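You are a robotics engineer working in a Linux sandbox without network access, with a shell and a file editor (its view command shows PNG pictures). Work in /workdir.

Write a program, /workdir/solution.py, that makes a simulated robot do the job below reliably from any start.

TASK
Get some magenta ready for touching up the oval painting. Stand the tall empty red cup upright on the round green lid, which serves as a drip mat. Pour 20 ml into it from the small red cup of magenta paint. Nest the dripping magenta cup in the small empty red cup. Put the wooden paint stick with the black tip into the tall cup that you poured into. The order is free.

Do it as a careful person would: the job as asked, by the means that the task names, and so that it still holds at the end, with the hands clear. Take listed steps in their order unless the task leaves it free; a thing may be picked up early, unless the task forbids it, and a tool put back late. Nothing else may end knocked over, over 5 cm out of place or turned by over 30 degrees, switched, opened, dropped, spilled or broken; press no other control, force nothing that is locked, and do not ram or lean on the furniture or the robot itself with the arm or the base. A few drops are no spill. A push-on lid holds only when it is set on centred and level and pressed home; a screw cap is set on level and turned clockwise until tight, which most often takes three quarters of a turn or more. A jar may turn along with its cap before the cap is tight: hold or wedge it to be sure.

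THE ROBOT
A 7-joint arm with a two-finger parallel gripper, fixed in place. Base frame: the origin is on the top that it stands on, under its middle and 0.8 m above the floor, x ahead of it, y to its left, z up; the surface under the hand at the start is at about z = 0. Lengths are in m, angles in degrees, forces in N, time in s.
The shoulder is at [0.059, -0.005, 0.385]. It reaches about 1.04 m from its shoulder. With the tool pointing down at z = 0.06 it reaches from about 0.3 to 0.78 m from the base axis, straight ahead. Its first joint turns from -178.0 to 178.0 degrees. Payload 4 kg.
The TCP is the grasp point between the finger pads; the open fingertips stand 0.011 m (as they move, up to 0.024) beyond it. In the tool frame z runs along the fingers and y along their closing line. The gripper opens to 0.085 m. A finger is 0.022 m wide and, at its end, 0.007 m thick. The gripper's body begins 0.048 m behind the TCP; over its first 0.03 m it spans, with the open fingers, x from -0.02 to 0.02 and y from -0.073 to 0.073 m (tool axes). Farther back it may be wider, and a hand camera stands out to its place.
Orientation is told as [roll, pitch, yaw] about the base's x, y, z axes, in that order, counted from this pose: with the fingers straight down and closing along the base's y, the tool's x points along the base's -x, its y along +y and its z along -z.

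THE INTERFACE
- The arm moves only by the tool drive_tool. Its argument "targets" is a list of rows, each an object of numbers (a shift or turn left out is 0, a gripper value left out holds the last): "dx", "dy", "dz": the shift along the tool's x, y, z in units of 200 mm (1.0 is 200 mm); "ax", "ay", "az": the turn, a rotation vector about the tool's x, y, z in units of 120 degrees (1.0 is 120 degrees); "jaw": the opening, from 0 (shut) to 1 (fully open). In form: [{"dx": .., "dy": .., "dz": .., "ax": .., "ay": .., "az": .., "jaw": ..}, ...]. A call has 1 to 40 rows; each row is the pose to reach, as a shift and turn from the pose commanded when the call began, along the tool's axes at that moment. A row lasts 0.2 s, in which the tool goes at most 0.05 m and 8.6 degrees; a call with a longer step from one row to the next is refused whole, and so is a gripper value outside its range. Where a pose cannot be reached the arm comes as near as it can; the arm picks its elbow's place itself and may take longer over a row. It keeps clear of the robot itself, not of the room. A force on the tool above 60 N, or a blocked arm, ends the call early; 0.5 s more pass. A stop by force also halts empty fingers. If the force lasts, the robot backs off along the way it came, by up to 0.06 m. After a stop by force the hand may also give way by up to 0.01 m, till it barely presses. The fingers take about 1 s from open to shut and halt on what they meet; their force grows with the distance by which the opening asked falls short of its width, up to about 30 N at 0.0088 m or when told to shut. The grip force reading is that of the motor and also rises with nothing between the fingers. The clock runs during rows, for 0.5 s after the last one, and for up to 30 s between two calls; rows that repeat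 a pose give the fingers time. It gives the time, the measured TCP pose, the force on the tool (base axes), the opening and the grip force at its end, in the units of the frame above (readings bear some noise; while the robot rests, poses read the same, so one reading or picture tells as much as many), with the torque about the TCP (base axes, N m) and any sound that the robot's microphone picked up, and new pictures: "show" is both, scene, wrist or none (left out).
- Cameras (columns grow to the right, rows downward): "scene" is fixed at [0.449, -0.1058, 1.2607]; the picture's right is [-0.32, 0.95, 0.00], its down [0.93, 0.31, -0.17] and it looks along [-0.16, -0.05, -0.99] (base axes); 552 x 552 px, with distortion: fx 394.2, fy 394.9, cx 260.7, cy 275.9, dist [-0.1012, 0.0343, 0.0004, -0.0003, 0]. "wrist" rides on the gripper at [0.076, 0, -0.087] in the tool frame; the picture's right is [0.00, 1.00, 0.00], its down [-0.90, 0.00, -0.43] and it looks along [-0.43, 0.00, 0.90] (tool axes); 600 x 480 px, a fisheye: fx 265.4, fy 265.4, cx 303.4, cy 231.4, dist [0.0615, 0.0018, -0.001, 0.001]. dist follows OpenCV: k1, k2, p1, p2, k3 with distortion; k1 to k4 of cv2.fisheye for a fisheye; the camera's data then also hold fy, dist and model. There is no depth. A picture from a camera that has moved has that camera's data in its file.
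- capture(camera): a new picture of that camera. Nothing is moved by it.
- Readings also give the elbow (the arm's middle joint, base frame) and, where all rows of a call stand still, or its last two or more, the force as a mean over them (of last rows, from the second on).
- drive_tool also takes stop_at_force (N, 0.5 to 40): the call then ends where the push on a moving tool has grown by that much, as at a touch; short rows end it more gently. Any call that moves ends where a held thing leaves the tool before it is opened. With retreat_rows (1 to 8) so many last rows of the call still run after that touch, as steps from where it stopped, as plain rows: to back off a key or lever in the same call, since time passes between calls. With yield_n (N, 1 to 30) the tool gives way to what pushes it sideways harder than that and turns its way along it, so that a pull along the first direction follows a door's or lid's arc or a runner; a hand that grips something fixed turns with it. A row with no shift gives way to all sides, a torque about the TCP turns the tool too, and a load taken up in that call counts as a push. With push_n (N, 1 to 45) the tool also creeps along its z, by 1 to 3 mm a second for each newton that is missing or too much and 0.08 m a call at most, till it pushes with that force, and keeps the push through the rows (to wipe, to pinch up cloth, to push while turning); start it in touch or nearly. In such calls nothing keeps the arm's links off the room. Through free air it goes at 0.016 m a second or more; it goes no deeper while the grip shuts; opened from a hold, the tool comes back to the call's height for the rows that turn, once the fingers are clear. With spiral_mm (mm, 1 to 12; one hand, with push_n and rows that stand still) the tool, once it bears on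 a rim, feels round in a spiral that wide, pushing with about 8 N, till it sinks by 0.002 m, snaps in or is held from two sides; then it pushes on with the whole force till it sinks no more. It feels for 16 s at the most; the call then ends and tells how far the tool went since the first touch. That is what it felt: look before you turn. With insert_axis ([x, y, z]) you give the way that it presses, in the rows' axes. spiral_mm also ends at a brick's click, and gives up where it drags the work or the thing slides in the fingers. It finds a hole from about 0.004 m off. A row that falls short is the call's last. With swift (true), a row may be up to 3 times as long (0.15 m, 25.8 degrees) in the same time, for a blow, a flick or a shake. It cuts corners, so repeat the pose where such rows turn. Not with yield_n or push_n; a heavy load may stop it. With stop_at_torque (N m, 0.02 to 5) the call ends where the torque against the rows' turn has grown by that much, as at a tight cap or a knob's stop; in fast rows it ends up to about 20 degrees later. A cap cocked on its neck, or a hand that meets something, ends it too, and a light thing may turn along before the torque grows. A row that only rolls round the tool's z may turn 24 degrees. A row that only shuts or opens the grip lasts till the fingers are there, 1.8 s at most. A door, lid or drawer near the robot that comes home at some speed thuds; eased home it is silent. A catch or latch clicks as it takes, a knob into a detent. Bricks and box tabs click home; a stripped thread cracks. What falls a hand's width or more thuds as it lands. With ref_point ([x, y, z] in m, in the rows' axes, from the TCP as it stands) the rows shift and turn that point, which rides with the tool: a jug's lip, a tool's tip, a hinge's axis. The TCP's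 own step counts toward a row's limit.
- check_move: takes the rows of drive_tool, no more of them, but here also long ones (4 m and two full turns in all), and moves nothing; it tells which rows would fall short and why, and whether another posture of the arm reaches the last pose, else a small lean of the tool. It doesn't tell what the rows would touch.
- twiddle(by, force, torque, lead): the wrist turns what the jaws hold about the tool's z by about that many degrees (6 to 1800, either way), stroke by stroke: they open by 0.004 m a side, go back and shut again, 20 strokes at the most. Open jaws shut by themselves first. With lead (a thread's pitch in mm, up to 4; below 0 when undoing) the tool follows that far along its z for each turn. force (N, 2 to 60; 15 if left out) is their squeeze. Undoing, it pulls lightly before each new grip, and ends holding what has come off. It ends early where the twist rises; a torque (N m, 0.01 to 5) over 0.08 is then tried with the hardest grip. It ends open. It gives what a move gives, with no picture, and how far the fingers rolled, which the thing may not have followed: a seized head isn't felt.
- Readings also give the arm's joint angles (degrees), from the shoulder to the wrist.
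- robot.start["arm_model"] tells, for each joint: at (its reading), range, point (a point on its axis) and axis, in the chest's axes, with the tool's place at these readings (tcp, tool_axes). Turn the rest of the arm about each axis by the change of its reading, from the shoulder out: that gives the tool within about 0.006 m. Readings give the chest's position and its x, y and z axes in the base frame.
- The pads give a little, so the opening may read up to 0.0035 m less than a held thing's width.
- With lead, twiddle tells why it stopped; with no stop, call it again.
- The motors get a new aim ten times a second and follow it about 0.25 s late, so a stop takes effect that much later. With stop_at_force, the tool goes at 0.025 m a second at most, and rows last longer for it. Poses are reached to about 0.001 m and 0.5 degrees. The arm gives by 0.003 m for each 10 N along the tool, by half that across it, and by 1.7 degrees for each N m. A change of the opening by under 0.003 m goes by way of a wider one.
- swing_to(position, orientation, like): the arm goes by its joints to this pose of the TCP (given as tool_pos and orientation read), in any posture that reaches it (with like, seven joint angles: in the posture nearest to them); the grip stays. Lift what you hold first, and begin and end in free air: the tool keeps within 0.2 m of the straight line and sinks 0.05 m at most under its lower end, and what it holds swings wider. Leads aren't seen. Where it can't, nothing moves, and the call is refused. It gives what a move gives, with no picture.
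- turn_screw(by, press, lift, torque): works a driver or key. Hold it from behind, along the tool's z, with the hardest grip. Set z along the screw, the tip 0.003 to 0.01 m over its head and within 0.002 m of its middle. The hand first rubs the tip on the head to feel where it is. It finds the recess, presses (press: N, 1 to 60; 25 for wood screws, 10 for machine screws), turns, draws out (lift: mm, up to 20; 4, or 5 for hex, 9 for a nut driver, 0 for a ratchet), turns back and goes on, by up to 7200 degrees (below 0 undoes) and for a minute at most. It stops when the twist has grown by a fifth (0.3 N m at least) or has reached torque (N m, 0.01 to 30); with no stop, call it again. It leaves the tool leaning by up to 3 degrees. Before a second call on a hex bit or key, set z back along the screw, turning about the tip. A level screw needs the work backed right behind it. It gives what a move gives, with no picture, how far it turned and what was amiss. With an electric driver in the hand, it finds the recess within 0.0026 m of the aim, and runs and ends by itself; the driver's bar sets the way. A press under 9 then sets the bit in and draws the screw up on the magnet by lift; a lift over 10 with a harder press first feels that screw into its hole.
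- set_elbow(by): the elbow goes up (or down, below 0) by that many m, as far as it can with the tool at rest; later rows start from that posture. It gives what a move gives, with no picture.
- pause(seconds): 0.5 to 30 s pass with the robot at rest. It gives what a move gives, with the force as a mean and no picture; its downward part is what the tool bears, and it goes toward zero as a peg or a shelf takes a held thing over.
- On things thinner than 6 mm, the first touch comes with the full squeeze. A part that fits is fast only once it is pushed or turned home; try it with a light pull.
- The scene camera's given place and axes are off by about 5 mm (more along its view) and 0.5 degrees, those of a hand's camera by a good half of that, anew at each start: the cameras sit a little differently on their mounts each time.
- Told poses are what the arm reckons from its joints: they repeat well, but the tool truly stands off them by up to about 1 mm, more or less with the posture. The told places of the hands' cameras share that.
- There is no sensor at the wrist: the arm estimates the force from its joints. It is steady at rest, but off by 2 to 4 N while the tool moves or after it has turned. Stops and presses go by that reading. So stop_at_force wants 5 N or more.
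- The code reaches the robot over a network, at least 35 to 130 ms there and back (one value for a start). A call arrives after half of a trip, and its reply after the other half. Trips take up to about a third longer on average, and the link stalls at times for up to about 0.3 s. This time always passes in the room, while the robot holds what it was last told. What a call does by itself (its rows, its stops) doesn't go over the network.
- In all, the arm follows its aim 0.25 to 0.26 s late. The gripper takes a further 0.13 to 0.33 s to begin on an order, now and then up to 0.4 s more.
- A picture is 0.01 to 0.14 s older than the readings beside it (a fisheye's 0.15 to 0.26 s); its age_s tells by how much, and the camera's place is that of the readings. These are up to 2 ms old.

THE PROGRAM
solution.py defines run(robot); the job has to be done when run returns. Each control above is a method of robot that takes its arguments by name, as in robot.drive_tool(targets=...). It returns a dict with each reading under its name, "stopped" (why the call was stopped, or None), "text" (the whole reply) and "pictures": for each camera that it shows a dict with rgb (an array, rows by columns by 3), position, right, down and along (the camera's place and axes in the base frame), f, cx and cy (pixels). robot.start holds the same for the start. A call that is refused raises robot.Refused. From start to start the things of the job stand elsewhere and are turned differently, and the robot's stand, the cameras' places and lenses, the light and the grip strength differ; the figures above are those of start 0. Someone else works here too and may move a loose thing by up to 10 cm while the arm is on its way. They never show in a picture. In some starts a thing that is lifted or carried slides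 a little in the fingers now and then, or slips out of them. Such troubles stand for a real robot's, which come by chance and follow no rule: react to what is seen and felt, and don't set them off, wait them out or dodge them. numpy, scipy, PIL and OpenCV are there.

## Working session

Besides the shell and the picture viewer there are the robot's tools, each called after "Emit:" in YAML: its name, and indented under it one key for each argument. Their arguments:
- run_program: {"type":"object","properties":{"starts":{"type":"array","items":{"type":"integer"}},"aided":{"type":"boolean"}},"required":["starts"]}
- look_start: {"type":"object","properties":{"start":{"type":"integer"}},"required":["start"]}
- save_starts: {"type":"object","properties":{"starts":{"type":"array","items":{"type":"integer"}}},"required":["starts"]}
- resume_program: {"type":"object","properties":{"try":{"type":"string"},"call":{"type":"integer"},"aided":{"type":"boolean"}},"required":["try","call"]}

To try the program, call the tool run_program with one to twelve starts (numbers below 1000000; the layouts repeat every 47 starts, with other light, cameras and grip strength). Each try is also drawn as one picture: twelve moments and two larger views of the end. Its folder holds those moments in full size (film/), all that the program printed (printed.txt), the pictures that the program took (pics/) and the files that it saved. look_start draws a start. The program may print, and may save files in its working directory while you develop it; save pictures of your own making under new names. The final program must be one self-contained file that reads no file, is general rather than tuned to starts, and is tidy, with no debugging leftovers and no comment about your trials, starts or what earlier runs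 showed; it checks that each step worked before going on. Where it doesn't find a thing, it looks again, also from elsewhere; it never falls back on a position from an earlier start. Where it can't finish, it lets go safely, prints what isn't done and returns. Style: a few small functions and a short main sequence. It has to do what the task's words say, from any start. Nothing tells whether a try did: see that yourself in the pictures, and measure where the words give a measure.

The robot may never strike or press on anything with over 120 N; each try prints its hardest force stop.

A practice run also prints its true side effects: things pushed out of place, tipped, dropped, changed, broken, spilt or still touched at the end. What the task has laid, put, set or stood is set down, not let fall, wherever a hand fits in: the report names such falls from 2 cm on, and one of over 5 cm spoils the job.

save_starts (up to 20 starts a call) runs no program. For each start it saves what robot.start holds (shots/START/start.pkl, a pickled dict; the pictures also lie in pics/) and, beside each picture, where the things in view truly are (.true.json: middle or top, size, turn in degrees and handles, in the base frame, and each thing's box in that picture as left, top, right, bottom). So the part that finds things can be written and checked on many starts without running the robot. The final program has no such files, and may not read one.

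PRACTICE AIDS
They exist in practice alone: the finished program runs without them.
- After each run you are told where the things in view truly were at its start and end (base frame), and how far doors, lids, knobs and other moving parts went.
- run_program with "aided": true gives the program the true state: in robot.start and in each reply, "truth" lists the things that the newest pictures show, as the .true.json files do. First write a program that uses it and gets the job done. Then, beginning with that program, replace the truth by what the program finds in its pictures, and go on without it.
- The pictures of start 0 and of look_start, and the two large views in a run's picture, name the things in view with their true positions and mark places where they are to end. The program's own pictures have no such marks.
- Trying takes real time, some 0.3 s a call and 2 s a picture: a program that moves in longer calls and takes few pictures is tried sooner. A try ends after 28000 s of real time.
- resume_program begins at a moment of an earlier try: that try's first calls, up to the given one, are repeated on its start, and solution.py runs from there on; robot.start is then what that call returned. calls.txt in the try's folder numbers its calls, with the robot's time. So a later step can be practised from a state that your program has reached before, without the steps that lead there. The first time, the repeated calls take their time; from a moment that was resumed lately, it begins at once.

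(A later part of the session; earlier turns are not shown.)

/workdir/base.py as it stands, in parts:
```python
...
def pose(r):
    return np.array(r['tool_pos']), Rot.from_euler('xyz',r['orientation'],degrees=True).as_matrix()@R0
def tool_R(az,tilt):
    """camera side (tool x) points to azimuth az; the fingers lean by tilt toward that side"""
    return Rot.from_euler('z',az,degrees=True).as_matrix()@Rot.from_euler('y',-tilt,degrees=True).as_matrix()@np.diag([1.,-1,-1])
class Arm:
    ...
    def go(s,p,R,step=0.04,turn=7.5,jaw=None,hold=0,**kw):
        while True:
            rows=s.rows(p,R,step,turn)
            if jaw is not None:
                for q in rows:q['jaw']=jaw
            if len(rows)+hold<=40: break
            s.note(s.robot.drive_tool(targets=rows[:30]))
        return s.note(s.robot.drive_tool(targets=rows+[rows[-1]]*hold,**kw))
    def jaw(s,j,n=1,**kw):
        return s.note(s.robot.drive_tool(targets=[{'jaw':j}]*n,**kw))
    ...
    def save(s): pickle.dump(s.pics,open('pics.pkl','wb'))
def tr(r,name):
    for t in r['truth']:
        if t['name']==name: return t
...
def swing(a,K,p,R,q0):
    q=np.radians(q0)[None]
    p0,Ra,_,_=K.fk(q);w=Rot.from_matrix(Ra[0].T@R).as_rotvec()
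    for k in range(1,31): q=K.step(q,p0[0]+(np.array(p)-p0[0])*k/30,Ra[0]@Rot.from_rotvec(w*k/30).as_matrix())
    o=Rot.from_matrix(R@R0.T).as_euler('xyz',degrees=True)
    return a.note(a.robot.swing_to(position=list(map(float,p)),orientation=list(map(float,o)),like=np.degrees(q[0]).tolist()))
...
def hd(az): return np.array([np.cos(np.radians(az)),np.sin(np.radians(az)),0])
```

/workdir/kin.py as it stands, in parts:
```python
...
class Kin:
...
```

```bash
cd /workdir && ls && cat base.py && cat kin.py && cat cam.py && cat lay.py && cat mont.py
```

```text
__pycache__
base.py
benchposes.pkl
cam.py
handview.py
kin.py
lay.py
mont.py
pics
probe1.py
probe2.py
probe3.py
probe4.py
probe5.py
probe6.py
probe7.py
reg.py
runs
shots
solution.py
start0
tab.py
v
import numpy as np, pickle
from scipy.spatial.transform import Rotation as Rot
R0=np.diag([-1.,1,-1])
def pose(r):
    return np.array(r['tool_pos']), Rot.from_euler('xyz',r['orientation'],degrees=True).as_matrix()@R0
def tool_R(az,tilt):
    """camera side (tool x) points to azimuth az; the fingers lean by tilt toward that side"""
    return Rot.from_euler('z',az,degrees=True).as_matrix()@Rot.from_euler('y',-tilt,degrees=True).as_matrix()@np.diag([1.,-1,-1])
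class Arm:
    def __init__(s,robot):
        s.robot=robot; s.r=robot.start; s.pics=[]
    def note(s,r):
        s.r=r
        for c,p in (r.get('pictures') or {}).items():
            s.pics.append(dict(p,cam=c,tool_pos=r.get('tool_pos'),orientation=r.get('orientation'),gap=r.get('finger_gap'),t=r.get('t')))
        return r
    def rows(s,p,R,step=0.04,turn=7.5):
        p0,Ra=pose(s.r); d=Ra.T@(np.array(p)-p0); w=Rot.from_matrix(Ra.T@R).as_rotvec(degrees=True)
        n=max(1,int(np.ceil(max(np.linalg.norm(d)/step,np.linalg.norm(w)/turn))))
        return [dict(zip(('dx','dy','dz','ax','ay','az'),map(float,np.r_[d/0.2,w/120]*k/n))) for k in range(1,n+1)]
    def go(s,p,R,step=0.04,turn=7.5,jaw=None,hold=0,**kw):
        while True:
            rows=s.rows(p,R,step,turn)
            if jaw is not None:
                for q in rows:q['jaw']=jaw
            if len(rows)+hold<=40: break
            s.note(s.robot.drive_tool(targets=rows[:30]))
        return s.note(s.robot.drive_tool(targets=rows+[rows[-1]]*hold,**kw))
    def jaw(s,j,n=1,**kw):
        return s.note(s.robot.drive_tool(targets=[{'jaw':j}]*n,**kw))
    def snap(s,c='wrist'):
        r=s.robot.capture(camera=c)
        p=r['pictures'][c]
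        s.pics.append(dict(p,cam=c,tool_pos=s.r['tool_pos'],orientation=s.r['orientation'],gap=s.r['finger_gap'],t=r.get('t')))
        return r
    def save(s): pickle.dump(s.pics,open('pics.pkl','wb'))
def tr(r,name):
    for t in r['truth']:
        if t['name']==name: return t
def show(r,tag=''):
    print(tag,r['t'],r['tool_pos'],r['orientation'],'gap',r['finger_gap'],r['gripper_force'],'F',r['wrist_force'],r['stopped'],r['joint angles'],[l for l in r['text'].split('\n') if 'sound' in l or 'reach' in l or 'hear' in l])
def swing(a,K,p,R,q0):
    q=np.radians(q0)[None]
    p0,Ra,_,_=K.fk(q);w=Rot.from_matrix(Ra[0].T@R).as_rotvec()
    for k in range(1,31): q=K.step(q,p0[0]+(np.array(p)-p0[0])*k/30,Ra[0]@Rot.from_rotvec(w*k/30).as_matrix())
    o=Rot.from_matrix(R@R0.T).as_euler('xyz',degrees=True)
    return a.note(a.robot.swing_to(position=list(map(float,p)),orientation=list(map(float,o)),like=np.degrees(q[0]).tolist()))
Z=np.array([0,0,1.])
def hd(az): return np.array([np.cos(np.radians(az)),np.sin(np.radians(az)),0])
import numpy as np
from scipy.spatial.transform import Rotation as Rot
class Kin:
    def __init__(s,start):
        m=start['arm_model']; C=np.array(start['chest axes']).T; o=np.array(start['chest position'])
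        s.at=np.radians(m['at']); s.lim=np.radians(m['range'])
        s.pt=np.array(m['point'])@C.T+o; s.ax=np.array(m['axis'])@C.T; s.ax/=np.linalg.norm(s.ax,axis=1,keepdims=True)
        s.tcp=C@m['tcp']+o; s.R=C@np.array(m['tool_axes']).T
    def fk(s,q):
        q=np.atleast_2d(q); R=np.broadcast_to(np.eye(3),(len(q),3,3)); t=np.zeros((len(q),3)); P=[];A=[]
        for j in range(7):
            P.append(R@s.pt[j]+t);A.append(R@s.ax[j])
            R=R@Rot.from_rotvec(np.outer(q[:,j]-s.at[j],s.ax[j])).as_matrix(); t=P[-1]-R@s.pt[j]
        return R@s.tcp+t,R@s.R,np.stack(P,1),np.stack(A,1)
    def step(s,q,p,R,n=4,w=None):
        q=np.atleast_2d(q).copy()
        for _ in range(n):
            t,Rt,P,A=s.fk(q)
            J=np.concatenate([np.cross(A,t[:,None]-P),0.3*A],2).transpose(0,2,1)
            e=np.concatenate([p-t,0.3*Rot.from_matrix(R@Rt.transpose(0,2,1)).as_rotvec()],1)
            W=np.ones(7) if w is None else w
            q+=W*(J.transpose(0,2,1)@np.linalg.solve((J*W)@J.transpose(0,2,1)+1e-5*np.eye(6),e[...,None]))[...,0]
        return q
import numpy as np, cv2
def project(c,P):
    P=np.asarray(P,float); A=np.array([c['right'],c['down'],c['along']],float)
    q=(P-np.asarray(c['position']))@A.T; d=c['dist']
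    if c['model']=='fisheye':
        r=np.hypot(q[...,0],q[...,1])+1e-12; t=np.arctan2(r,q[...,2]); t2=t*t
        k=t*(1+t2*(d[0]+t2*(d[1]+t2*(d[2]+t2*d[3]))))/r
        x,y=q[...,0]*k,q[...,1]*k
    else:
        z=np.maximum(q[...,2],1e-3);a,b=q[...,0]/z,q[...,1]/z; r2=np.minimum(a*a+b*b,2)
        k=1+r2*(d[0]+r2*(d[1]+r2*d[4]))
        x=a*k+2*d[2]*a*b+d[3]*(r2+2*a*a); y=b*k+d[2]*(r2+2*b*b)+2*d[3]*a*b
    return np.stack([c['f']*x+c['cx'],c['fy']*y+c['cy']],-1)
def sample(img,uv):
    uv=uv.astype(np.float32); return cv2.remap(img,uv[...,0],uv[...,1],cv2.INTER_LINEAR)
import json,pickle,numpy as np
def truth(s):
    T={}
    for c in('scene','wrist'):
        for t in json.load(open(f'/workdir/shots/{s}/pics/000_{c}.true.json'))['things']:
            T.setdefault(t['name'],t)
    return T
REF={'cup of black paint':(0.305,-0.185),'cup of purple paint':(0.32,-0.295),'cup of yellow paint':(0.325,-0.385),'oval painting':(0.682,-0.273),'medium jug':(-0.01,-0.62),'kitchen roll':(0.15,-0.685),'kitchen scale':(0.13,-0.24),'small spray bottle':(-0.05,-0.33),'sponge':(0.31,-0.524)}
def bench(s):
    """R,t with base = R bench + t"""
    T=truth(s); n=[k for k in REF if k in T]
    A=np.array([REF[k] for k in n]);B=np.array([T[k]['centre'][:2] for k in n])
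    a=A-A.mean(0);b=B-B.mean(0)
    th=np.arctan2((a[:,0]*b[:,1]-a[:,1]*b[:,0]).sum(),(a*b).sum())
    th=np.radians(np.round(np.degrees(th)/15)*15)
    R=np.array([[np.cos(th),-np.sin(th)],[np.sin(th),np.cos(th)]]);t=B.mean(0)-R@A.mean(0)
    return R,t,np.degrees(th),np.abs(A@R.T+t-B).max(),len(n)
def bpose(s):
    th,t=pickle.load(open('/workdir/benchposes.pkl','rb'))[s%47];a=np.radians(th)
    return np.array([[np.cos(a),-np.sin(a)],[np.sin(a),np.cos(a)]]),t,th,0,0
if __name__=='__main__':
    import cv2,collections
    O=collections.defaultdict(set)
    im=np.full((1300,1700,3),255,np.uint8)
    P=lambda p:(int((p[0]+0.3)*1000),int((0.4-p[1])*1000))
    for s in range(47):
        R,t,th,e,n=bpose(s);T=truth(s)
        b=R.T@(-t)
        print(s,round(th),np.round(b,3),round(e,4),n,end=' | ')
        cv2.circle(im,P(b),8,(0,0,0),-1);cv2.arrowedLine(im,P(b),P(b+R.T@[0.06,0]),(0,0,0),1)
        for k,v in T.items():
            c=R.T@(np.array(v['centre'][:2])-t)
            col={'mixing cup':(0,0,255),'tub lid':(0,150,0),'cup of magenta paint':(255,0,255),'spare paint cup':(255,100,0)}.get(k)
            if col: cv2.circle(im,P(c),int(v['size'][1]*500),col,1);cv2.putText(im,str(s),(P(c)[0]-8,P(c)[1]+4),0,.4,col)
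            elif k=='paint stick':
                a=np.radians(v['yaw']-th+90);d=0.075*np.array([np.cos(a),np.sin(a)]);cv2.line(im,P(c-d),P(c+d),(0,120,160),2);cv2.putText(im,str(s),P(c+d),0,.4,(0,120,160))
            else:
                O[k].add((round(c[0],2),round(c[1],2)))
                if k=='oval painting': cv2.ellipse(im,P(c),(193,125),-(v['yaw']-th),0,360,(0,0,0),1)
                elif 'size' in v: cv2.circle(im,P(c),int(min(v['size'][:2])*500),(90,90,90),2);cv2.putText(im,k,P(c),0,.4,(0,0,0))
    print(dict(O));cv2.imwrite('v/lay.png',im)
import sys
from PIL import Image,ImageDraw
def mont(files,out,cols=3,scale=1.0,crop=None):
    ims=[Image.open(f).convert('RGB') for f in files]
    if crop: ims=[i.crop(crop) for i in ims]
    ims=[i.resize((int(i.width*scale),int(i.height*scale)),Image.LANCZOS) for i in ims]
    w=max(i.width for i in ims);h=max(i.height for i in ims)
    M=Image.new('RGB',(w*cols,h*((len(ims)+cols-1)//cols)))
    for k,(i,f) in enumerate(zip(ims,files)):
        ImageDraw.Draw(i).text((3,3),f.split('/')[-1],fill=(255,255,0)); M.paste(i,(k%cols*w,k//cols*h))
    M.save(out,quality=92)
if __name__=='__main__':
    import argparse
    p=argparse.ArgumentParser();p.add_argument('f',nargs='+');p.add_argument('-o',default='/workdir/v/m.jpg');p.add_argument('-c',type=int,default=3);p.add_argument('-s',type=float,default=1);p.add_argument('--crop')
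    a=p.parse_args();mont(a.f,a.o,a.c,a.s,tuple(map(int,a.crop.split(','))) if a.crop else None)
```

```bash
cd /workdir && cat probe7.py && ls runs && ls runs/015_start103 runs/015_start103/pics && cat runs/015_start103/printed.txt
```

```text
def run(robot):
    a=Arm(robot);K=Kin(robot.start)
    pos=lambda n,r=robot.start:np.array(tr(r,n)['centre'])*[1,1,0]
    last=[None]
    def log(n,tag=''):
        t=tr(a.r,n);p,R=pose(a.r)
        if t is None: print(tag,'unseen',a.r['finger_gap']);return
        rel=np.round(R.T@(t['centre']-p)*1e3)
        s=[l for l in a.r['text'].split('\n') if 'heard' in l]
        if tag or last[0] is None or np.abs(rel-last[0]).max()>1.5 or s or a.r['stopped']: print(tag,a.r['t'],'rel',rel,'z',t['foot_top_z'],'tilt',t['tilt'],a.r['finger_gap'],a.r['gripper_force'],s,(a.r['stopped'] or '')[:60])
        last[0]=rel
    M='cup of magenta paint';mag=pos(M);sp=pos('spare paint cup')
    R=tool_R(0,20)
    swing(a,K,mag+Z*.3,R,[-40,20,0,100,0,40,0])
    a.go(mag+Z*.12,R,jaw=.75,show='wrist');mag=pos(M,a.r)
    g=mag+Z*.048+R[:,2]*.002
    a.go(g,R,hold=1);a.jaw(.041/.085);log(M,'grip')
    for z in(.02,.06,.13): a.go(g+Z*z,R,step=.015);log(M)
    for k in range(10): a.go(g+Z*.13+[.1*(k%2),.15*(k%3),0],R,step=.02);log(M)
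    a.go(sp+Z*.17-hd(0)*.06,R,step=.02,show='wrist');sp=pos('spare paint cup',a.r)
    rel=pose(a.r)[0]-np.array(tr(a.r,M)['centre'])
    if rel[2]<.06:
        a.go(sp+rel+Z*.085,R,step=.02,hold=1,show='wrist')
        a.go(sp+rel+Z*.052,R,step=.01)
        a.go(sp+rel+Z*.03,R,step=.002,stop_at_force=5,show='wrist');log(M,'nest')
        a.go(pose(a.r)[0]+Z*.002,R)
        a.jaw(.056/.085,n=3,show='wrist');log(M,'open');print(tr(a.r,M)['centre'],sp)
    a.go(sp+Z*.15,R,show='wrist');a.go(sp+Z*.25,R)
    S='paint stick';t=tr(robot.start,S);az=t['yaw']+90;th=45 if robot.start['pictures']['scene']['f']>410 else 30
    c=pos(S)-hd(az)*.045;R=tool_R(az,th);corner=R@[-.011,0,.0235]
    swing(a,K,c+Z*.25,R,[0,20,0,100,0,40,120])
    a.go(c-corner+Z*.05,R,jaw=.035/.085,hold=1,show='wrist');c=pos(S,a.r)-hd(az)*.045
    a.go(c-corner+Z*.006,R)
    show(a.go(c-corner-Z*.006,R,step=.001,stop_at_force=5),'touch');print(th,(c-corner)[2])
    a.go(pose(a.r)[0]+Z*.001,R)
    a.jaw(0,show='wrist');log(S,'grip');g=pose(a.r)[0]
    for z in(.02,.06,.15): a.go(g+Z*z,R,step=.015);log(S)
    a.snap()
    for k in range(6): a.go(g+Z*.15+[-.05*(k%2),-.1*(k%3),0],R,step=.03);log(S)
    tall=pos('mixing cup');h=hd(-90);R2=tool_R(-90,th-62)
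    d=h*np.sin(np.radians(28))-Z*np.cos(np.radians(28));tip=tall+Z*.006+h*.014
    P=lambda s:tip-d*(.12+s)-R2@[-.011,0,.0235]
    a.go([.35,-.3,.33],tool_R(-90,th-62));log(S,'turned')
    a.go(P(.11),R2,hold=1,show='wrist');a.go(P(0),R2,step=.01,hold=1,show='wrist');log(S,'in')
    a.jaw(.4,n=3,show='wrist');log(S,'open');a.go(P(0)+Z*.1,R2,step=.02,hold=2,show='wrist');log(S,'end')
    a.save()
002_start1
005_start0
006_start0
007_start0
008_start26
009_start26
010_start25
010_start32
010_start9
012_start103
012_start150
012_start197
012_start244
012_start291
012_start56
013_start73
014_start73
015_start103
015_start150
runs/015_start103:
calls.txt
film
film.png
pics
pics.pkl
printed.txt
solution.py

runs/015_start103/pics:
000_scene.json
000_scene.png
000_wrist.json
000_wrist.png
003_wrist.json
003_wrist.png
025_wrist.json
025_wrist.png
026_wrist.json
026_wrist.png
029_wrist.json
029_wrist.png
031_wrist.json
031_wrist.png
033_wrist.json
033_wrist.png
037_wrist.json
037_wrist.png
042_wrist.json
042_wrist.png
047_wrist.json
047_wrist.png
057_wrist.json
057_wrist.png
058_wrist.json
058_wrist.png
060_wrist.json
060_wrist.png
061_wrist.json
061_wrist.png
grip 13.0 rel [-8. -0. 21.] z [0.0, 0.049] tilt 0 0.0445 10.4 [] 
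nest 53.0 rel [-10.  -2.  21.] z [0.026, 0.078] tilt 3 0.0442 8.5 [] stopped in row 3: the force on the tool changed by as much a
open 55.4 rel [-10.  -2.  24.] z [0.028, 0.077] tilt 0 0.056 0.1 [] 
[0.443, -0.224, 0.052] [ 0.444 -0.225  0.   ]
touch 71.7 [0.5964, 0.0385, 0.0246] [0.0, 45.1, 52.0] gap 0.0352 0.2 F [-0.3, -0.2, 1.3] stopped in row 10: the force on the tool changed by as much as was asked; the commanded pose now lies on the row's line, as far along as the tool got [16.2, 90.9, -6.5, 25.0, -149.6, -103.3, 30.0] []
45 0.024395183950935883
grip 74.1 rel [21. 10. 57.] z [0.0, 0.002] tilt 0 0.0 20.4 [] 
 75.3 rel [13. 12. 63.] z [0.0, 0.002] tilt 0 0.0 23.7 [] stopped in row 2: the held thing left the tool; the commande
 76.7 rel [-21.  10.  99.] z [0.0, 0.002] tilt 0 0.0 22.9 [] 
 78.7 rel [-85.  11. 164.] z [0.0, 0.002] tilt 0 0.0 22.9 [] 
 81.0 rel [-162.   34.   85.] z [0.0, 0.002] tilt 0 0.0 23.0 [] 
 82.5 rel [-196.  134.   52.] z [0.0, 0.002] tilt 0 0.0 23.0 [] 
 84.5 rel [-108.  -29.  140.] z [0.0, 0.002] tilt 0 0.0 23.4 [] 
 86.0 rel [-141.   73.  109.] z [0.0, 0.002] tilt 0 0.0 23.1 [] 
 87.5 rel [-218.   94.   30.] z [0.0, 0.002] tilt 0 0.0 22.3 [] 
turned 90.8 rel [-193. -202.  403.] z [0.0, 0.002] tilt 0 0.0 23.4 [] 
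in 96.9 rel [-404. -438.  259.] z [0.0, 0.002] tilt 0 0.0 22.3 [] 
open 98.9 rel [-404. -438.  259.] z [0.0, 0.002] tilt 0 0.0339 0.1 [] 
end 100.9 rel [-378. -433.  357.] z [0.0, 0.002] tilt 0 0.0339 0.0 [] 
```

```bash
cd /workdir && python3 mont.py runs/015_start103/pics/{025,026,029,031,033,042}_wrist.png -c 3 -s 0.9 && cat runs/015_start150/printed.txt | cut -c1-250
```

```text
grip 15.4 rel [-8. -1. 21.] z [0.0, 0.049] tilt 0 0.0449 7.4 [] 
 37.5 rel [-8. -2. 21.] z [0.128, 0.178] tilt 2 0.0441 6.9 [] 
 46.2 rel [-8. -3. 22.] z [0.125, 0.178] tilt 4 0.0441 6.4 [] 
nest 54.2 rel [-8. -1. 20.] z [0.026, 0.076] tilt 1 0.0445 7.8 [] stopped in row 5: the force on the tool changed by as much a
open 56.6 rel [-9. -2. 22.] z [0.026, 0.075] tilt 0 0.0562 0.1 [] 
[0.444, -0.226, 0.051] [ 0.444 -0.225  0.   ]
touch 72.6 [0.592, 0.0336, 0.0256] [-0.1, 30.2, 52.0] gap 0.0351 0.8 F [0.0, 0.4, 1.4] stopped in row 10: the force on the tool changed by as much as was asked; the commanded pose now lies on the row's line, as far along as the tool got [6.8, 76.4, -
30 0.025851596988934307
grip 74.8 rel [28.  0. 46.] z [0.0, 0.002] tilt 0 0.0183 27.6 [] 
 76.9 rel [ 10. -15.  83.] z [0.0, 0.002] tilt 180 0.0 21.7 [] stopped in row 3: the held thing left the tool; the commande
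 79.1 rel [-45. -18. 176.] z [0.0, 0.002] tilt 180 0.0 22.2 [] 
 80.0 rel [-45. -16. 176.] z [0.0, 0.002] tilt 180 0.0 21.3 [] 
 81.3 rel [-141.    5.  122.] z [0.0, 0.002] tilt 180 0.0 21.4 [] 
 82.8 rel [-182.  106.   98.] z [0.0, 0.002] tilt 180 0.0 21.8 [] 
 84.8 rel [-72. -55. 161.] z [0.0, 0.002] tilt 180 0.0 22.0 [] 
 86.2 rel [-115.   45.  136.] z [0.0, 0.002] tilt 180 0.0 22.0 [] 
 87.5 rel [-208.   68.   84.] z [0.0, 0.002] tilt 180 0.0 21.4 [] 
turned 90.3 rel [ -66. -225.  430.] z [0.0, 0.002] tilt 180 0.0 21.7 [] 
in 95.6 rel [-319. -452.  347.] z [0.0, 0.002] tilt 180 0.0 21.9 [] 
open 97.4 rel [-319. -452.  347.] z [0.0, 0.002] tilt 180 0.0339 0.2 [] 
end 99.4 rel [-262. -457.  428.] z [0.0, 0.002] tilt 180 0.0339 0.0 [] 
```

View /workdir/v/m.jpg

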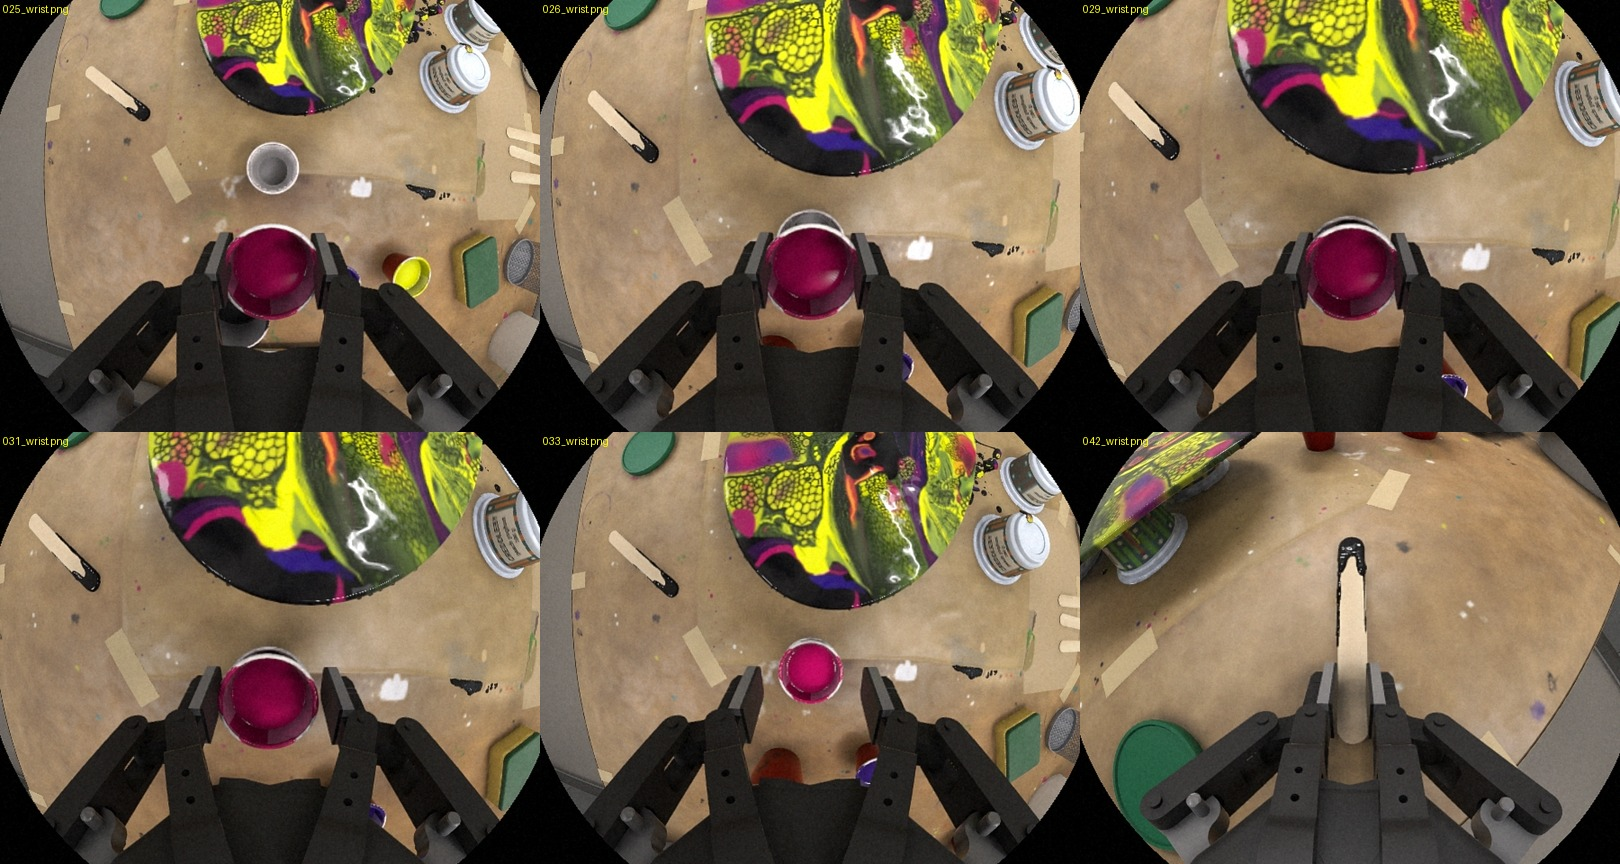

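View /workdir/start0/pics/000_scene.png

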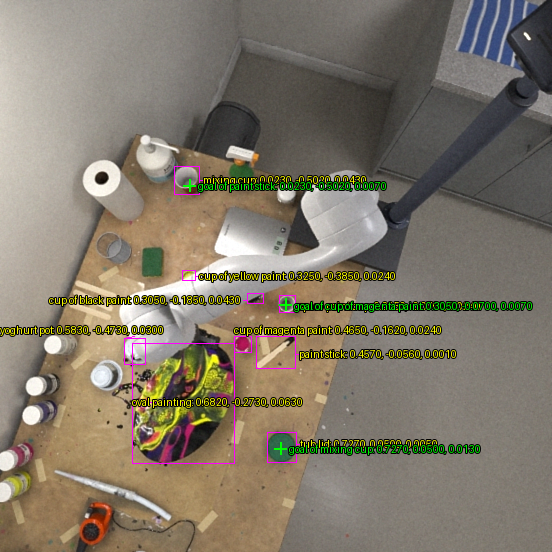

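```bash
cd /workdir && cat > probe8.py <<'EOF'
def run(robot):
    a=Arm(robot);K=Kin(robot.start)
    pos=lambda n,r=robot.start:np.array(tr(r,n)['centre'])*[1,1,0]
    def log(n,tag=''):
        t=tr(a.r,n);p,R=pose(a.r)
        if t is None: print(tag,'unseen',a.r['finger_gap']);return
        rel=np.round(R.T@(t['centre']-p)*1e3)
        s=[l for l in a.r['text'].split('\n') if 'heard' in l]
        print(tag,'rel',rel,'z',t['foot_top_z'],'tilt',t['tilt'],'yaw',t['yaw'],a.r['finger_gap'],a.r['gripper_force'],'Fz',a.r['wrist_force'][2],s,(a.r['stopped'] or '')[14:40])
    S='paint stick';t=tr(robot.start,S);az=t['yaw']+90
    swing(a,K,pos(S)+Z*.25,tool_R(az,0),[0,20,0,100,0,40,120])
    a.go(pos(S)+Z*.12,tool_R(az,0),jaw=.03/.085,show='wrist')
    for th,rs,j in [(0,0,0),(0,0,.015),(0,.0007,.015),(15,0,.015),(30,0,.015),(30,0,0),(45,0,.015),(45,-.001,.015)]:
        t=tr(a.r,S);az2=t['yaw']+90
        if np.cos(np.radians(az2-az))<0: az2+=180
        R=tool_R(az2,th);corner=R@[-.011,0,.0235];c=pos(S,a.r)-hd(az2)*.045
        a.go(c-corner+Z*.005,R,jaw=.03/.085,hold=1)
        a.go(c-corner-Z*.006,R,step=.001,stop_at_force=5)
        print('==',th,rs,j,'touch dz %.4f'%(pose(a.r)[0][2]-(c-corner)[2]),a.r['wrist_force'])
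        if rs: a.go(pose(a.r)[0]+Z*rs,R)
        a.jaw(j/.085);log(S,'grip');g=pose(a.r)[0]
        a.go(g+Z*.05,R,step=.01);log(S,'up')
        if a.r['finger_gap']>.01:
            a.go(g+Z*.1-hd(az2)*.03,tool_R(az2,th-40));a.go(g+Z*.05,R);log(S,'shaken')
            a.go(g+Z*.001,R,step=.01,hold=1)
        a.jaw(.03/.085);a.go(g+Z*.06,R)
    M='cup of magenta paint';mag=pos(M);sp=pos('spare paint cup')
    a.go(pose(a.r)[0]+Z*.15,R)
    R=tool_R(0,0)
    swing(a,K,mag+Z*.3,R,[-40,20,0,100,0,40,0])
    a.go(mag+Z*.12,R,jaw=.75,show='wrist');mag=pos(M,a.r)
    g=mag+Z*.058
    a.go(g,R,hold=1);a.jaw(.042/.085);log(M,'grip')
    a.go(g+Z*.12,R,step=.015);a.go(sp+Z*.17-hd(0)*.06,R,step=.02,show='wrist');sp=pos('spare paint cup',a.r);print(tr(a.r,'spare paint cup'))
    rel=pose(a.r)[0]-np.array(tr(a.r,M)['centre'])
    a.go(sp+rel+Z*.085,R,step=.02,hold=1)
    a.go(sp+rel+Z*.055,R,step=.01)
    a.go(sp+rel+Z*.03,R,step=.002,stop_at_force=5);log(M,'nest')
    for y in(9,18,27,36):
        p=pose(a.r)[0]+Z*.006;R=tool_R(y,0);a.go(p,R)
        a.go(p-Z*.02,R,step=.002,stop_at_force=5);log(M,'nest %d'%y)
    a.go(pose(a.r)[0]-Z*.01,R,step=.001,stop_at_force=10);log(M,'nest hard')
    a.jaw(.056/.085,n=3);log(M,'open')
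    a.go(sp+Z*.2,R);a.go(sp+Z*.13-hd(0)*.12,tool_R(0,65),show='wrist')
    a.save()
EOF
cat base.py kin.py probe8.py > solution.py
```

```text
(no output)
```

Emit:
run_program:
  starts: [73,197]
  aided: true

```text
start 73: the program ran to its end; ended at 201 s after 98 calls; force stops 0; side effects: none; picture: runs/016_start73/film.png
truly, at the start (base frame, m): mixing cup middle [0.41, -0.463, 0.043], turned 25.0 degrees; tub lid middle [0.032, 0.254, 0.005], turned -64.0 degrees; cup of magenta paint middle [0.397, -0.103, 0.024], turned -22.0 degrees; spare paint cup middle [0.03, -0.241, 0.024], turned -38.0 degrees; paint stick middle [-0.075, -0.39, 0.001], turned -46.0 degrees; small spray bottle trigger middle [0.299, -0.55, 0.18], turned to -0.0 degrees (shut 0.0, open 20.0); small spray bottle middle [0.33, -0.55, 0.112], turned 0.0 degrees; kitchen scale middle [0.24, -0.37, 0.009], turned -90.0 degrees; kitchen scale tare button middle [0.154, -0.425, 0.019], slid to -0.0 (shut 0.0, open 0.002); dial middle [0.18, -0.54, 0.048], turned to 0.0 degrees (shut 0.0, open 355.0); cup of black paint middle [0.185, -0.195, 0.043], turned -90.0 degrees; kitchen timer middle [0.18, -0.54, 0.017], turned -80.0 degrees; cup of purple paint middle [0.295, -0.18, 0.024], turned -159.0 degrees; cup of yellow paint middle [0.385, -0.175, 0.024], turned -160.0 degrees; medium pump middle [0.6, -0.51, 0.196], slid to -0.0 (shut 0.0, open 0.013)
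truly, at the end (base frame, m): mixing cup middle [0.41, -0.463, 0.043], turned 25.0 degrees; tub lid middle [0.032, 0.254, 0.005], turned -64.0 degrees; cup of magenta paint middle [0.029, -0.24, 0.024], turned 14.0 degrees; spare paint cup middle [-0.014, -0.258, 0.024], turned -28.0 degrees; paint stick middle [-0.121, -0.368, 0.001], turned 71.0 degrees; cup of black paint middle [0.185, -0.195, 0.043], turned -90.0 degrees; kitchen scale tare button middle [0.154, -0.425, 0.019], slid to -0.0 (shut 0.0, open 0.002); kitchen scale middle [0.24, -0.37, 0.009], turned -90.0 degrees; cup of purple paint middle [0.295, -0.18, 0.024], turned -159.0 degrees; dial middle [0.18, -0.54, 0.048], turned to 0.0 degrees (shut 0.0, open 355.0); kitchen timer middle [0.18, -0.54, 0.017], turned -80.0 degrees
truly, parts that move: small spray bottle trigger turns from 0 (shut) to 20 (open) degrees: -0 at the start, -0 to -0 on the way, -0 at the end; kitchen scale tare button slides from 0 (shut) to 2 (open) mm: -0 at the start, -0 to -0 on the way, -0 at the end; dial turns from 0 (shut) to 355 (open) degrees: 0 at the start, 0 to 0 on the way, 0 at the end; medium pump slides from 0 (shut) to 13 (open) mm: -0 at the start, -0 to -0 on the way, -0 at the end
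[35.  0. 73.] z [0.0, 0.002] tilt 0 yaw -45.0 0.0147 0.1 Fz -1.2 [] 
shaken rel [36.  2. 75.] z [0.0, 0.002] tilt 0 yaw -45.0 0.0147 0.0 Fz 1.8 [] 
== 15 0 0.015 touch dz 0.0003 [0.4, 0.2, 0.1]
grip rel [33. -0. 35.] z [0.0, 0.002] tilt 0 yaw -45.0 0.0179 12.1 Fz 1.7 [] 
up rel [32. -0. 35.] z [0.049, 0.051] tilt 0 yaw -45.0 0.0179 11.3 Fz -2.5 [] 
shaken rel [32. -0. 36.] z [0.049, 0.052] tilt 0 yaw -45.0 0.0179 11.0 Fz -0.3 [] 
== 30 0 0.015 touch dz 0.0000 [-0.2, 0.0, -0.3]
grip rel [28. -0. 46.] z [0.0, 0.002] tilt 0 yaw -45.0 0.0182 12.3 Fz 2.2 [] 
up rel [29. -0. 46.] z [0.05, 0.052] tilt 0 yaw -44.0 0.0182 12.3 Fz -0.5 [] 
shaken rel [29. -1. 46.] z [0.049, 0.052] tilt 0 yaw -44.0 0.0182 11.6 Fz 1.1 [] 
== 30 0 0 touch dz 0.0000 [0.5, 1.8, 1.4]
grip rel [29. -0. 46.] z [0.0, 0.002] tilt 0 yaw -45.0 0.0182 41.9 Fz 3.0 [] 
up rel [29. -0. 46.] z [0.05, 0.052] tilt 0 yaw -45.0 0.0182 41.5 Fz 0.0 [] 
shaken rel [-20. -51.  75.] z [-0.002, 0.005] tilt 178 yaw 81.0 0.0 30.7 Fz 0.9 [] 
== 45 0 0.015 touch dz -0.0052 [1.4, -0.1, 0.7]
grip rel [25. -0. 52.] z [0.0, 0.002] tilt 180 yaw 79.0 0.0182 12.1 Fz 1.2 [] 
up rel [26. -1. 52.] z [0.049, 0.052] tilt 179 yaw 79.0 0.0182 12.0 Fz 0.1 [] 
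shaken rel [26. -0. 51.] z [0.051, 0.053] tilt 180 yaw 80.0 0.0182 12.7 Fz 0.0 [] 
== 45 -0.001 0.015 touch dz -0.0059 [-3.3, -0.1, 0.4]
grip rel [28. -1. 52.] z [0.0, 0.002] tilt 180 yaw 78.0 0.0182 12.0 Fz 0.6 [] 
up rel [28.  0. 52.] z [0.05, 0.052] tilt 180 yaw 78.0 0.0182 12.5 Fz -1.2 [] 
shaken rel [28. -0. 51.] z [0.051, 0.053] tilt 180 yaw 78.0 0.0182 12.4 Fz 0.5 [] 
grip rel [ 0.  1. 34.] z [0.0, 0.048] tilt 0 yaw -22.0 0.0454 11.9 Fz -1.4 [] 
{'name': 'spare paint cup', 'centre': [0.03, -0.241, 0.024], 'size': [0.048, 0.046, 0.048], 'yaw': -38.0, 'tilt': 0, 'foot_top_z': [0.0, 0.048]}
nest rel [-1.  0. 34.] z [0.005, 0.054] tilt 0 yaw -22.0 0.0454 12.6 Fz 0.7 [] 
nest 9 rel [ 0.  1. 35.] z [0.0, 0.048] tilt 0 yaw -13.0 0.0454 12.4 Fz 0.5 []  8: the force on the tool 
nest 18 rel [-1.  1. 35.] z [0.0, 0.049] tilt 0 yaw -4.0 0.0454 12.5 Fz -0.1 []  5: the force on the tool 
nest 27 rel [-0.  0. 35.] z [0.0, 0.049] tilt 0 yaw 5.0 0.0454 12.6 Fz 1.0 []  5: the force on the tool 
nest 36 rel [-1.  1. 35.] z [0.0, 0.049] tilt 0 yaw 14.0 0.0454 12.6 Fz -0.4 []  6: the force on the tool 
nest hard rel [-1.  0. 35.] z [0.0, 0.049] tilt 0 yaw 14.0 0.0454 12.0 Fz -0.5 []  6: the force on the tool 
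open rel [-1.  0. 35.] z [0.0, 0.048] tilt 0 yaw 14.0 0.0557 0.0 Fz -1.5 []

start 197: the program ran to its end; ended at 174 s after 95 calls; force stops 0; side effects: none; picture: runs/016_start197/film.png
truly, at the start (base frame, m): mixing cup middle [0.12, -0.488, 0.043], turned -16.0 degrees; tub lid middle [0.734, 0.009, 0.005], turned -146.0 degrees; cup of magenta paint middle [0.446, -0.406, 0.024], turned -32.0 degrees; spare paint cup middle [0.444, -0.225, 0.024], turned 49.0 degrees; paint stick middle [0.563, -0.004, 0.001], turned 142.0 degrees; yoghurt pot middle [0.672, -0.208, 0.03], turned 80.0 degrees; oval painting middle [0.682, -0.273, 0.063], turned 165.0 degrees; cup of black paint middle [0.305, -0.185, 0.043], turned 180.0 degrees
truly, at the end (base frame, m): mixing cup middle [0.12, -0.488, 0.043], turned -16.0 degrees; tub lid middle [0.734, 0.009, 0.005], turned -146.0 degrees; cup of magenta paint middle [0.444, -0.226, 0.051], turned 0.0 degrees; spare paint cup middle [0.444, -0.226, 0.024], turned 81.0 degrees; paint stick middle [0.562, 0.0, 0.001], turned 142.0 degrees; cup of black paint middle [0.305, -0.185, 0.043], turned 180.0 degrees; cup of purple paint middle [0.32, -0.295, 0.024], turned 111.0 degrees; cup of yellow paint middle [0.325, -0.385, 0.024], turned 110.0 degrees; kitchen scale middle [0.13, -0.24, 0.009], turned 180.0 degrees; yoghurt pot middle [0.593, -0.29, 0.03], turned -40.0 degrees; sponge middle [0.31, -0.524, 0.016]; oval painting middle [0.682, -0.273, 0.063], turned 165.0 degrees; yoghurt pot middle [0.583, -0.473, 0.03], turned -37.0 degrees; small spray bottle middle [-0.05, -0.33, 0.112], turned -90.0 degrees; stick pot middle [0.31, -0.65, 0.049], turned 180.0 degrees
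truly, parts that move: kitchen scale tare button slides from 0 (shut) to 2 (open) mm: -0 at the start, -0 to -0 on the way, -0 at the end; dial turns from 0 (shut) to 355 (open) degrees: 0 at the start, 0 to 0 on the way, 0 at the end
z -0.3 [] 
up rel [33.  0. 73.] z [0.0, 0.002] tilt 0 yaw 142.0 0.0148 0.1 Fz -2.0 [] 
shaken rel [35.  1. 74.] z [0.0, 0.002] tilt 0 yaw 142.0 0.0148 0.0 Fz -2.7 [] 
== 15 0 0.015 touch dz -0.0003 [-0.6, 0.5, -0.2]
grip rel [34.  1. 35.] z [0.0, 0.002] tilt 1 yaw 142.0 0.0184 6.0 Fz 1.7 [] 
up rel [33.  1. 35.] z [0.049, 0.052] tilt 1 yaw 142.0 0.0184 5.2 Fz -1.4 [] 
shaken rel [32.  0. 35.] z [0.05, 0.053] tilt 1 yaw 141.0 0.0184 5.7 Fz 1.1 [] 
== 30 0 0.015 touch dz -0.0003 [0.8, 0.0, 1.1]
grip rel [29.  0. 46.] z [0.0, 0.002] tilt 0 yaw 142.0 0.0184 6.0 Fz 2.4 [] 
up rel [29.  1. 45.] z [0.05, 0.052] tilt 0 yaw 142.0 0.0184 5.7 Fz -0.9 [] 
shaken rel [29.  0. 46.] z [0.049, 0.052] tilt 0 yaw 142.0 0.0184 6.5 Fz 0.8 [] 
== 30 0 0 touch dz 0.0001 [-0.7, 0.9, 0.7]
grip rel [29.  1. 46.] z [0.0, 0.002] tilt 0 yaw 142.0 0.0184 21.1 Fz 1.2 [] 
up rel [29.  1. 46.] z [0.049, 0.051] tilt 0 yaw 142.0 0.0184 21.6 Fz 0.0 [] 
shaken rel [29.  1. 46.] z [0.05, 0.053] tilt 1 yaw 142.0 0.018 20.7 Fz 3.4 [] 
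== 45 0 0.015 touch dz 0.0000 [-0.4, 0.2, 0.9]
grip rel [22.  1. 55.] z [0.0, 0.002] tilt 1 yaw 142.0 0.0184 6.8 Fz 1.3 [] 
up rel [21.  2. 55.] z [0.049, 0.052] tilt 1 yaw 142.0 0.0184 6.6 Fz -2.2 [] 
shaken rel [19.  1. 56.] z [0.044, 0.053] tilt 3 yaw 142.0 0.0184 6.3 Fz -1.4 [] 
== 45 -0.001 0.015 touch dz -0.0001 [-1.0, 0.3, 2.2]
grip rel [22.  1. 56.] z [0.0, 0.002] tilt 0 yaw 142.0 0.0184 6.1 Fz 4.6 [] 
up rel [21.  1. 55.] z [0.049, 0.051] tilt 0 yaw 142.0 0.0184 6.7 Fz 0.8 [] 
shaken rel [22.  1. 56.] z [0.05, 0.052] tilt 0 yaw 142.0 0.0184 5.9 Fz -0.2 [] 
grip rel [ 0.  0. 34.] z [0.0, 0.048] tilt 0 yaw -32.0 0.0452 6.3 Fz -0.6 [] 
{'name': 'spare paint cup', 'centre': [0.444, -0.225, 0.024], 'size': [0.048, 0.046, 0.048], 'yaw': 49.0, 'tilt': 0, 'foot_top_z': [0.0, 0.048]}
nest rel [ 0.  0. 33.] z [0.027, 0.076] tilt 0 yaw -33.0 0.0452 6.3 Fz -2.2 []  5: the force on the tool 
nest 9 rel [ 0.  0. 32.] z [0.026, 0.075] tilt 1 yaw -24.0 0.0452 6.0 Fz 1.0 []  7: the force on the tool 
nest 18 rel [-1.  1. 32.] z [0.026, 0.075] tilt 1 yaw -15.0 0.0452 6.6 Fz 2.2 []  6: the force on the tool 
nest 27 rel [-1.  1. 32.] z [0.026, 0.075] tilt 1 yaw -6.0 0.0452 5.9 Fz 2.2 []  5: the force on the tool 
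nest 36 rel [-0.  0. 32.] z [0.026, 0.076] tilt 1 yaw 2.0 0.0452 5.8 Fz 0.5 []  6: the force on the tool 
nest hard rel [-1.  0. 26.] z [0.026, 0.075] tilt 0 yaw 0.0 0.0448 4.9 Fz 6.4 [] 
open rel [-1.  0. 26.] z [0.027, 0.075] tilt 0 yaw 0.0 0.0564 0.0 Fz 0.4 []
```

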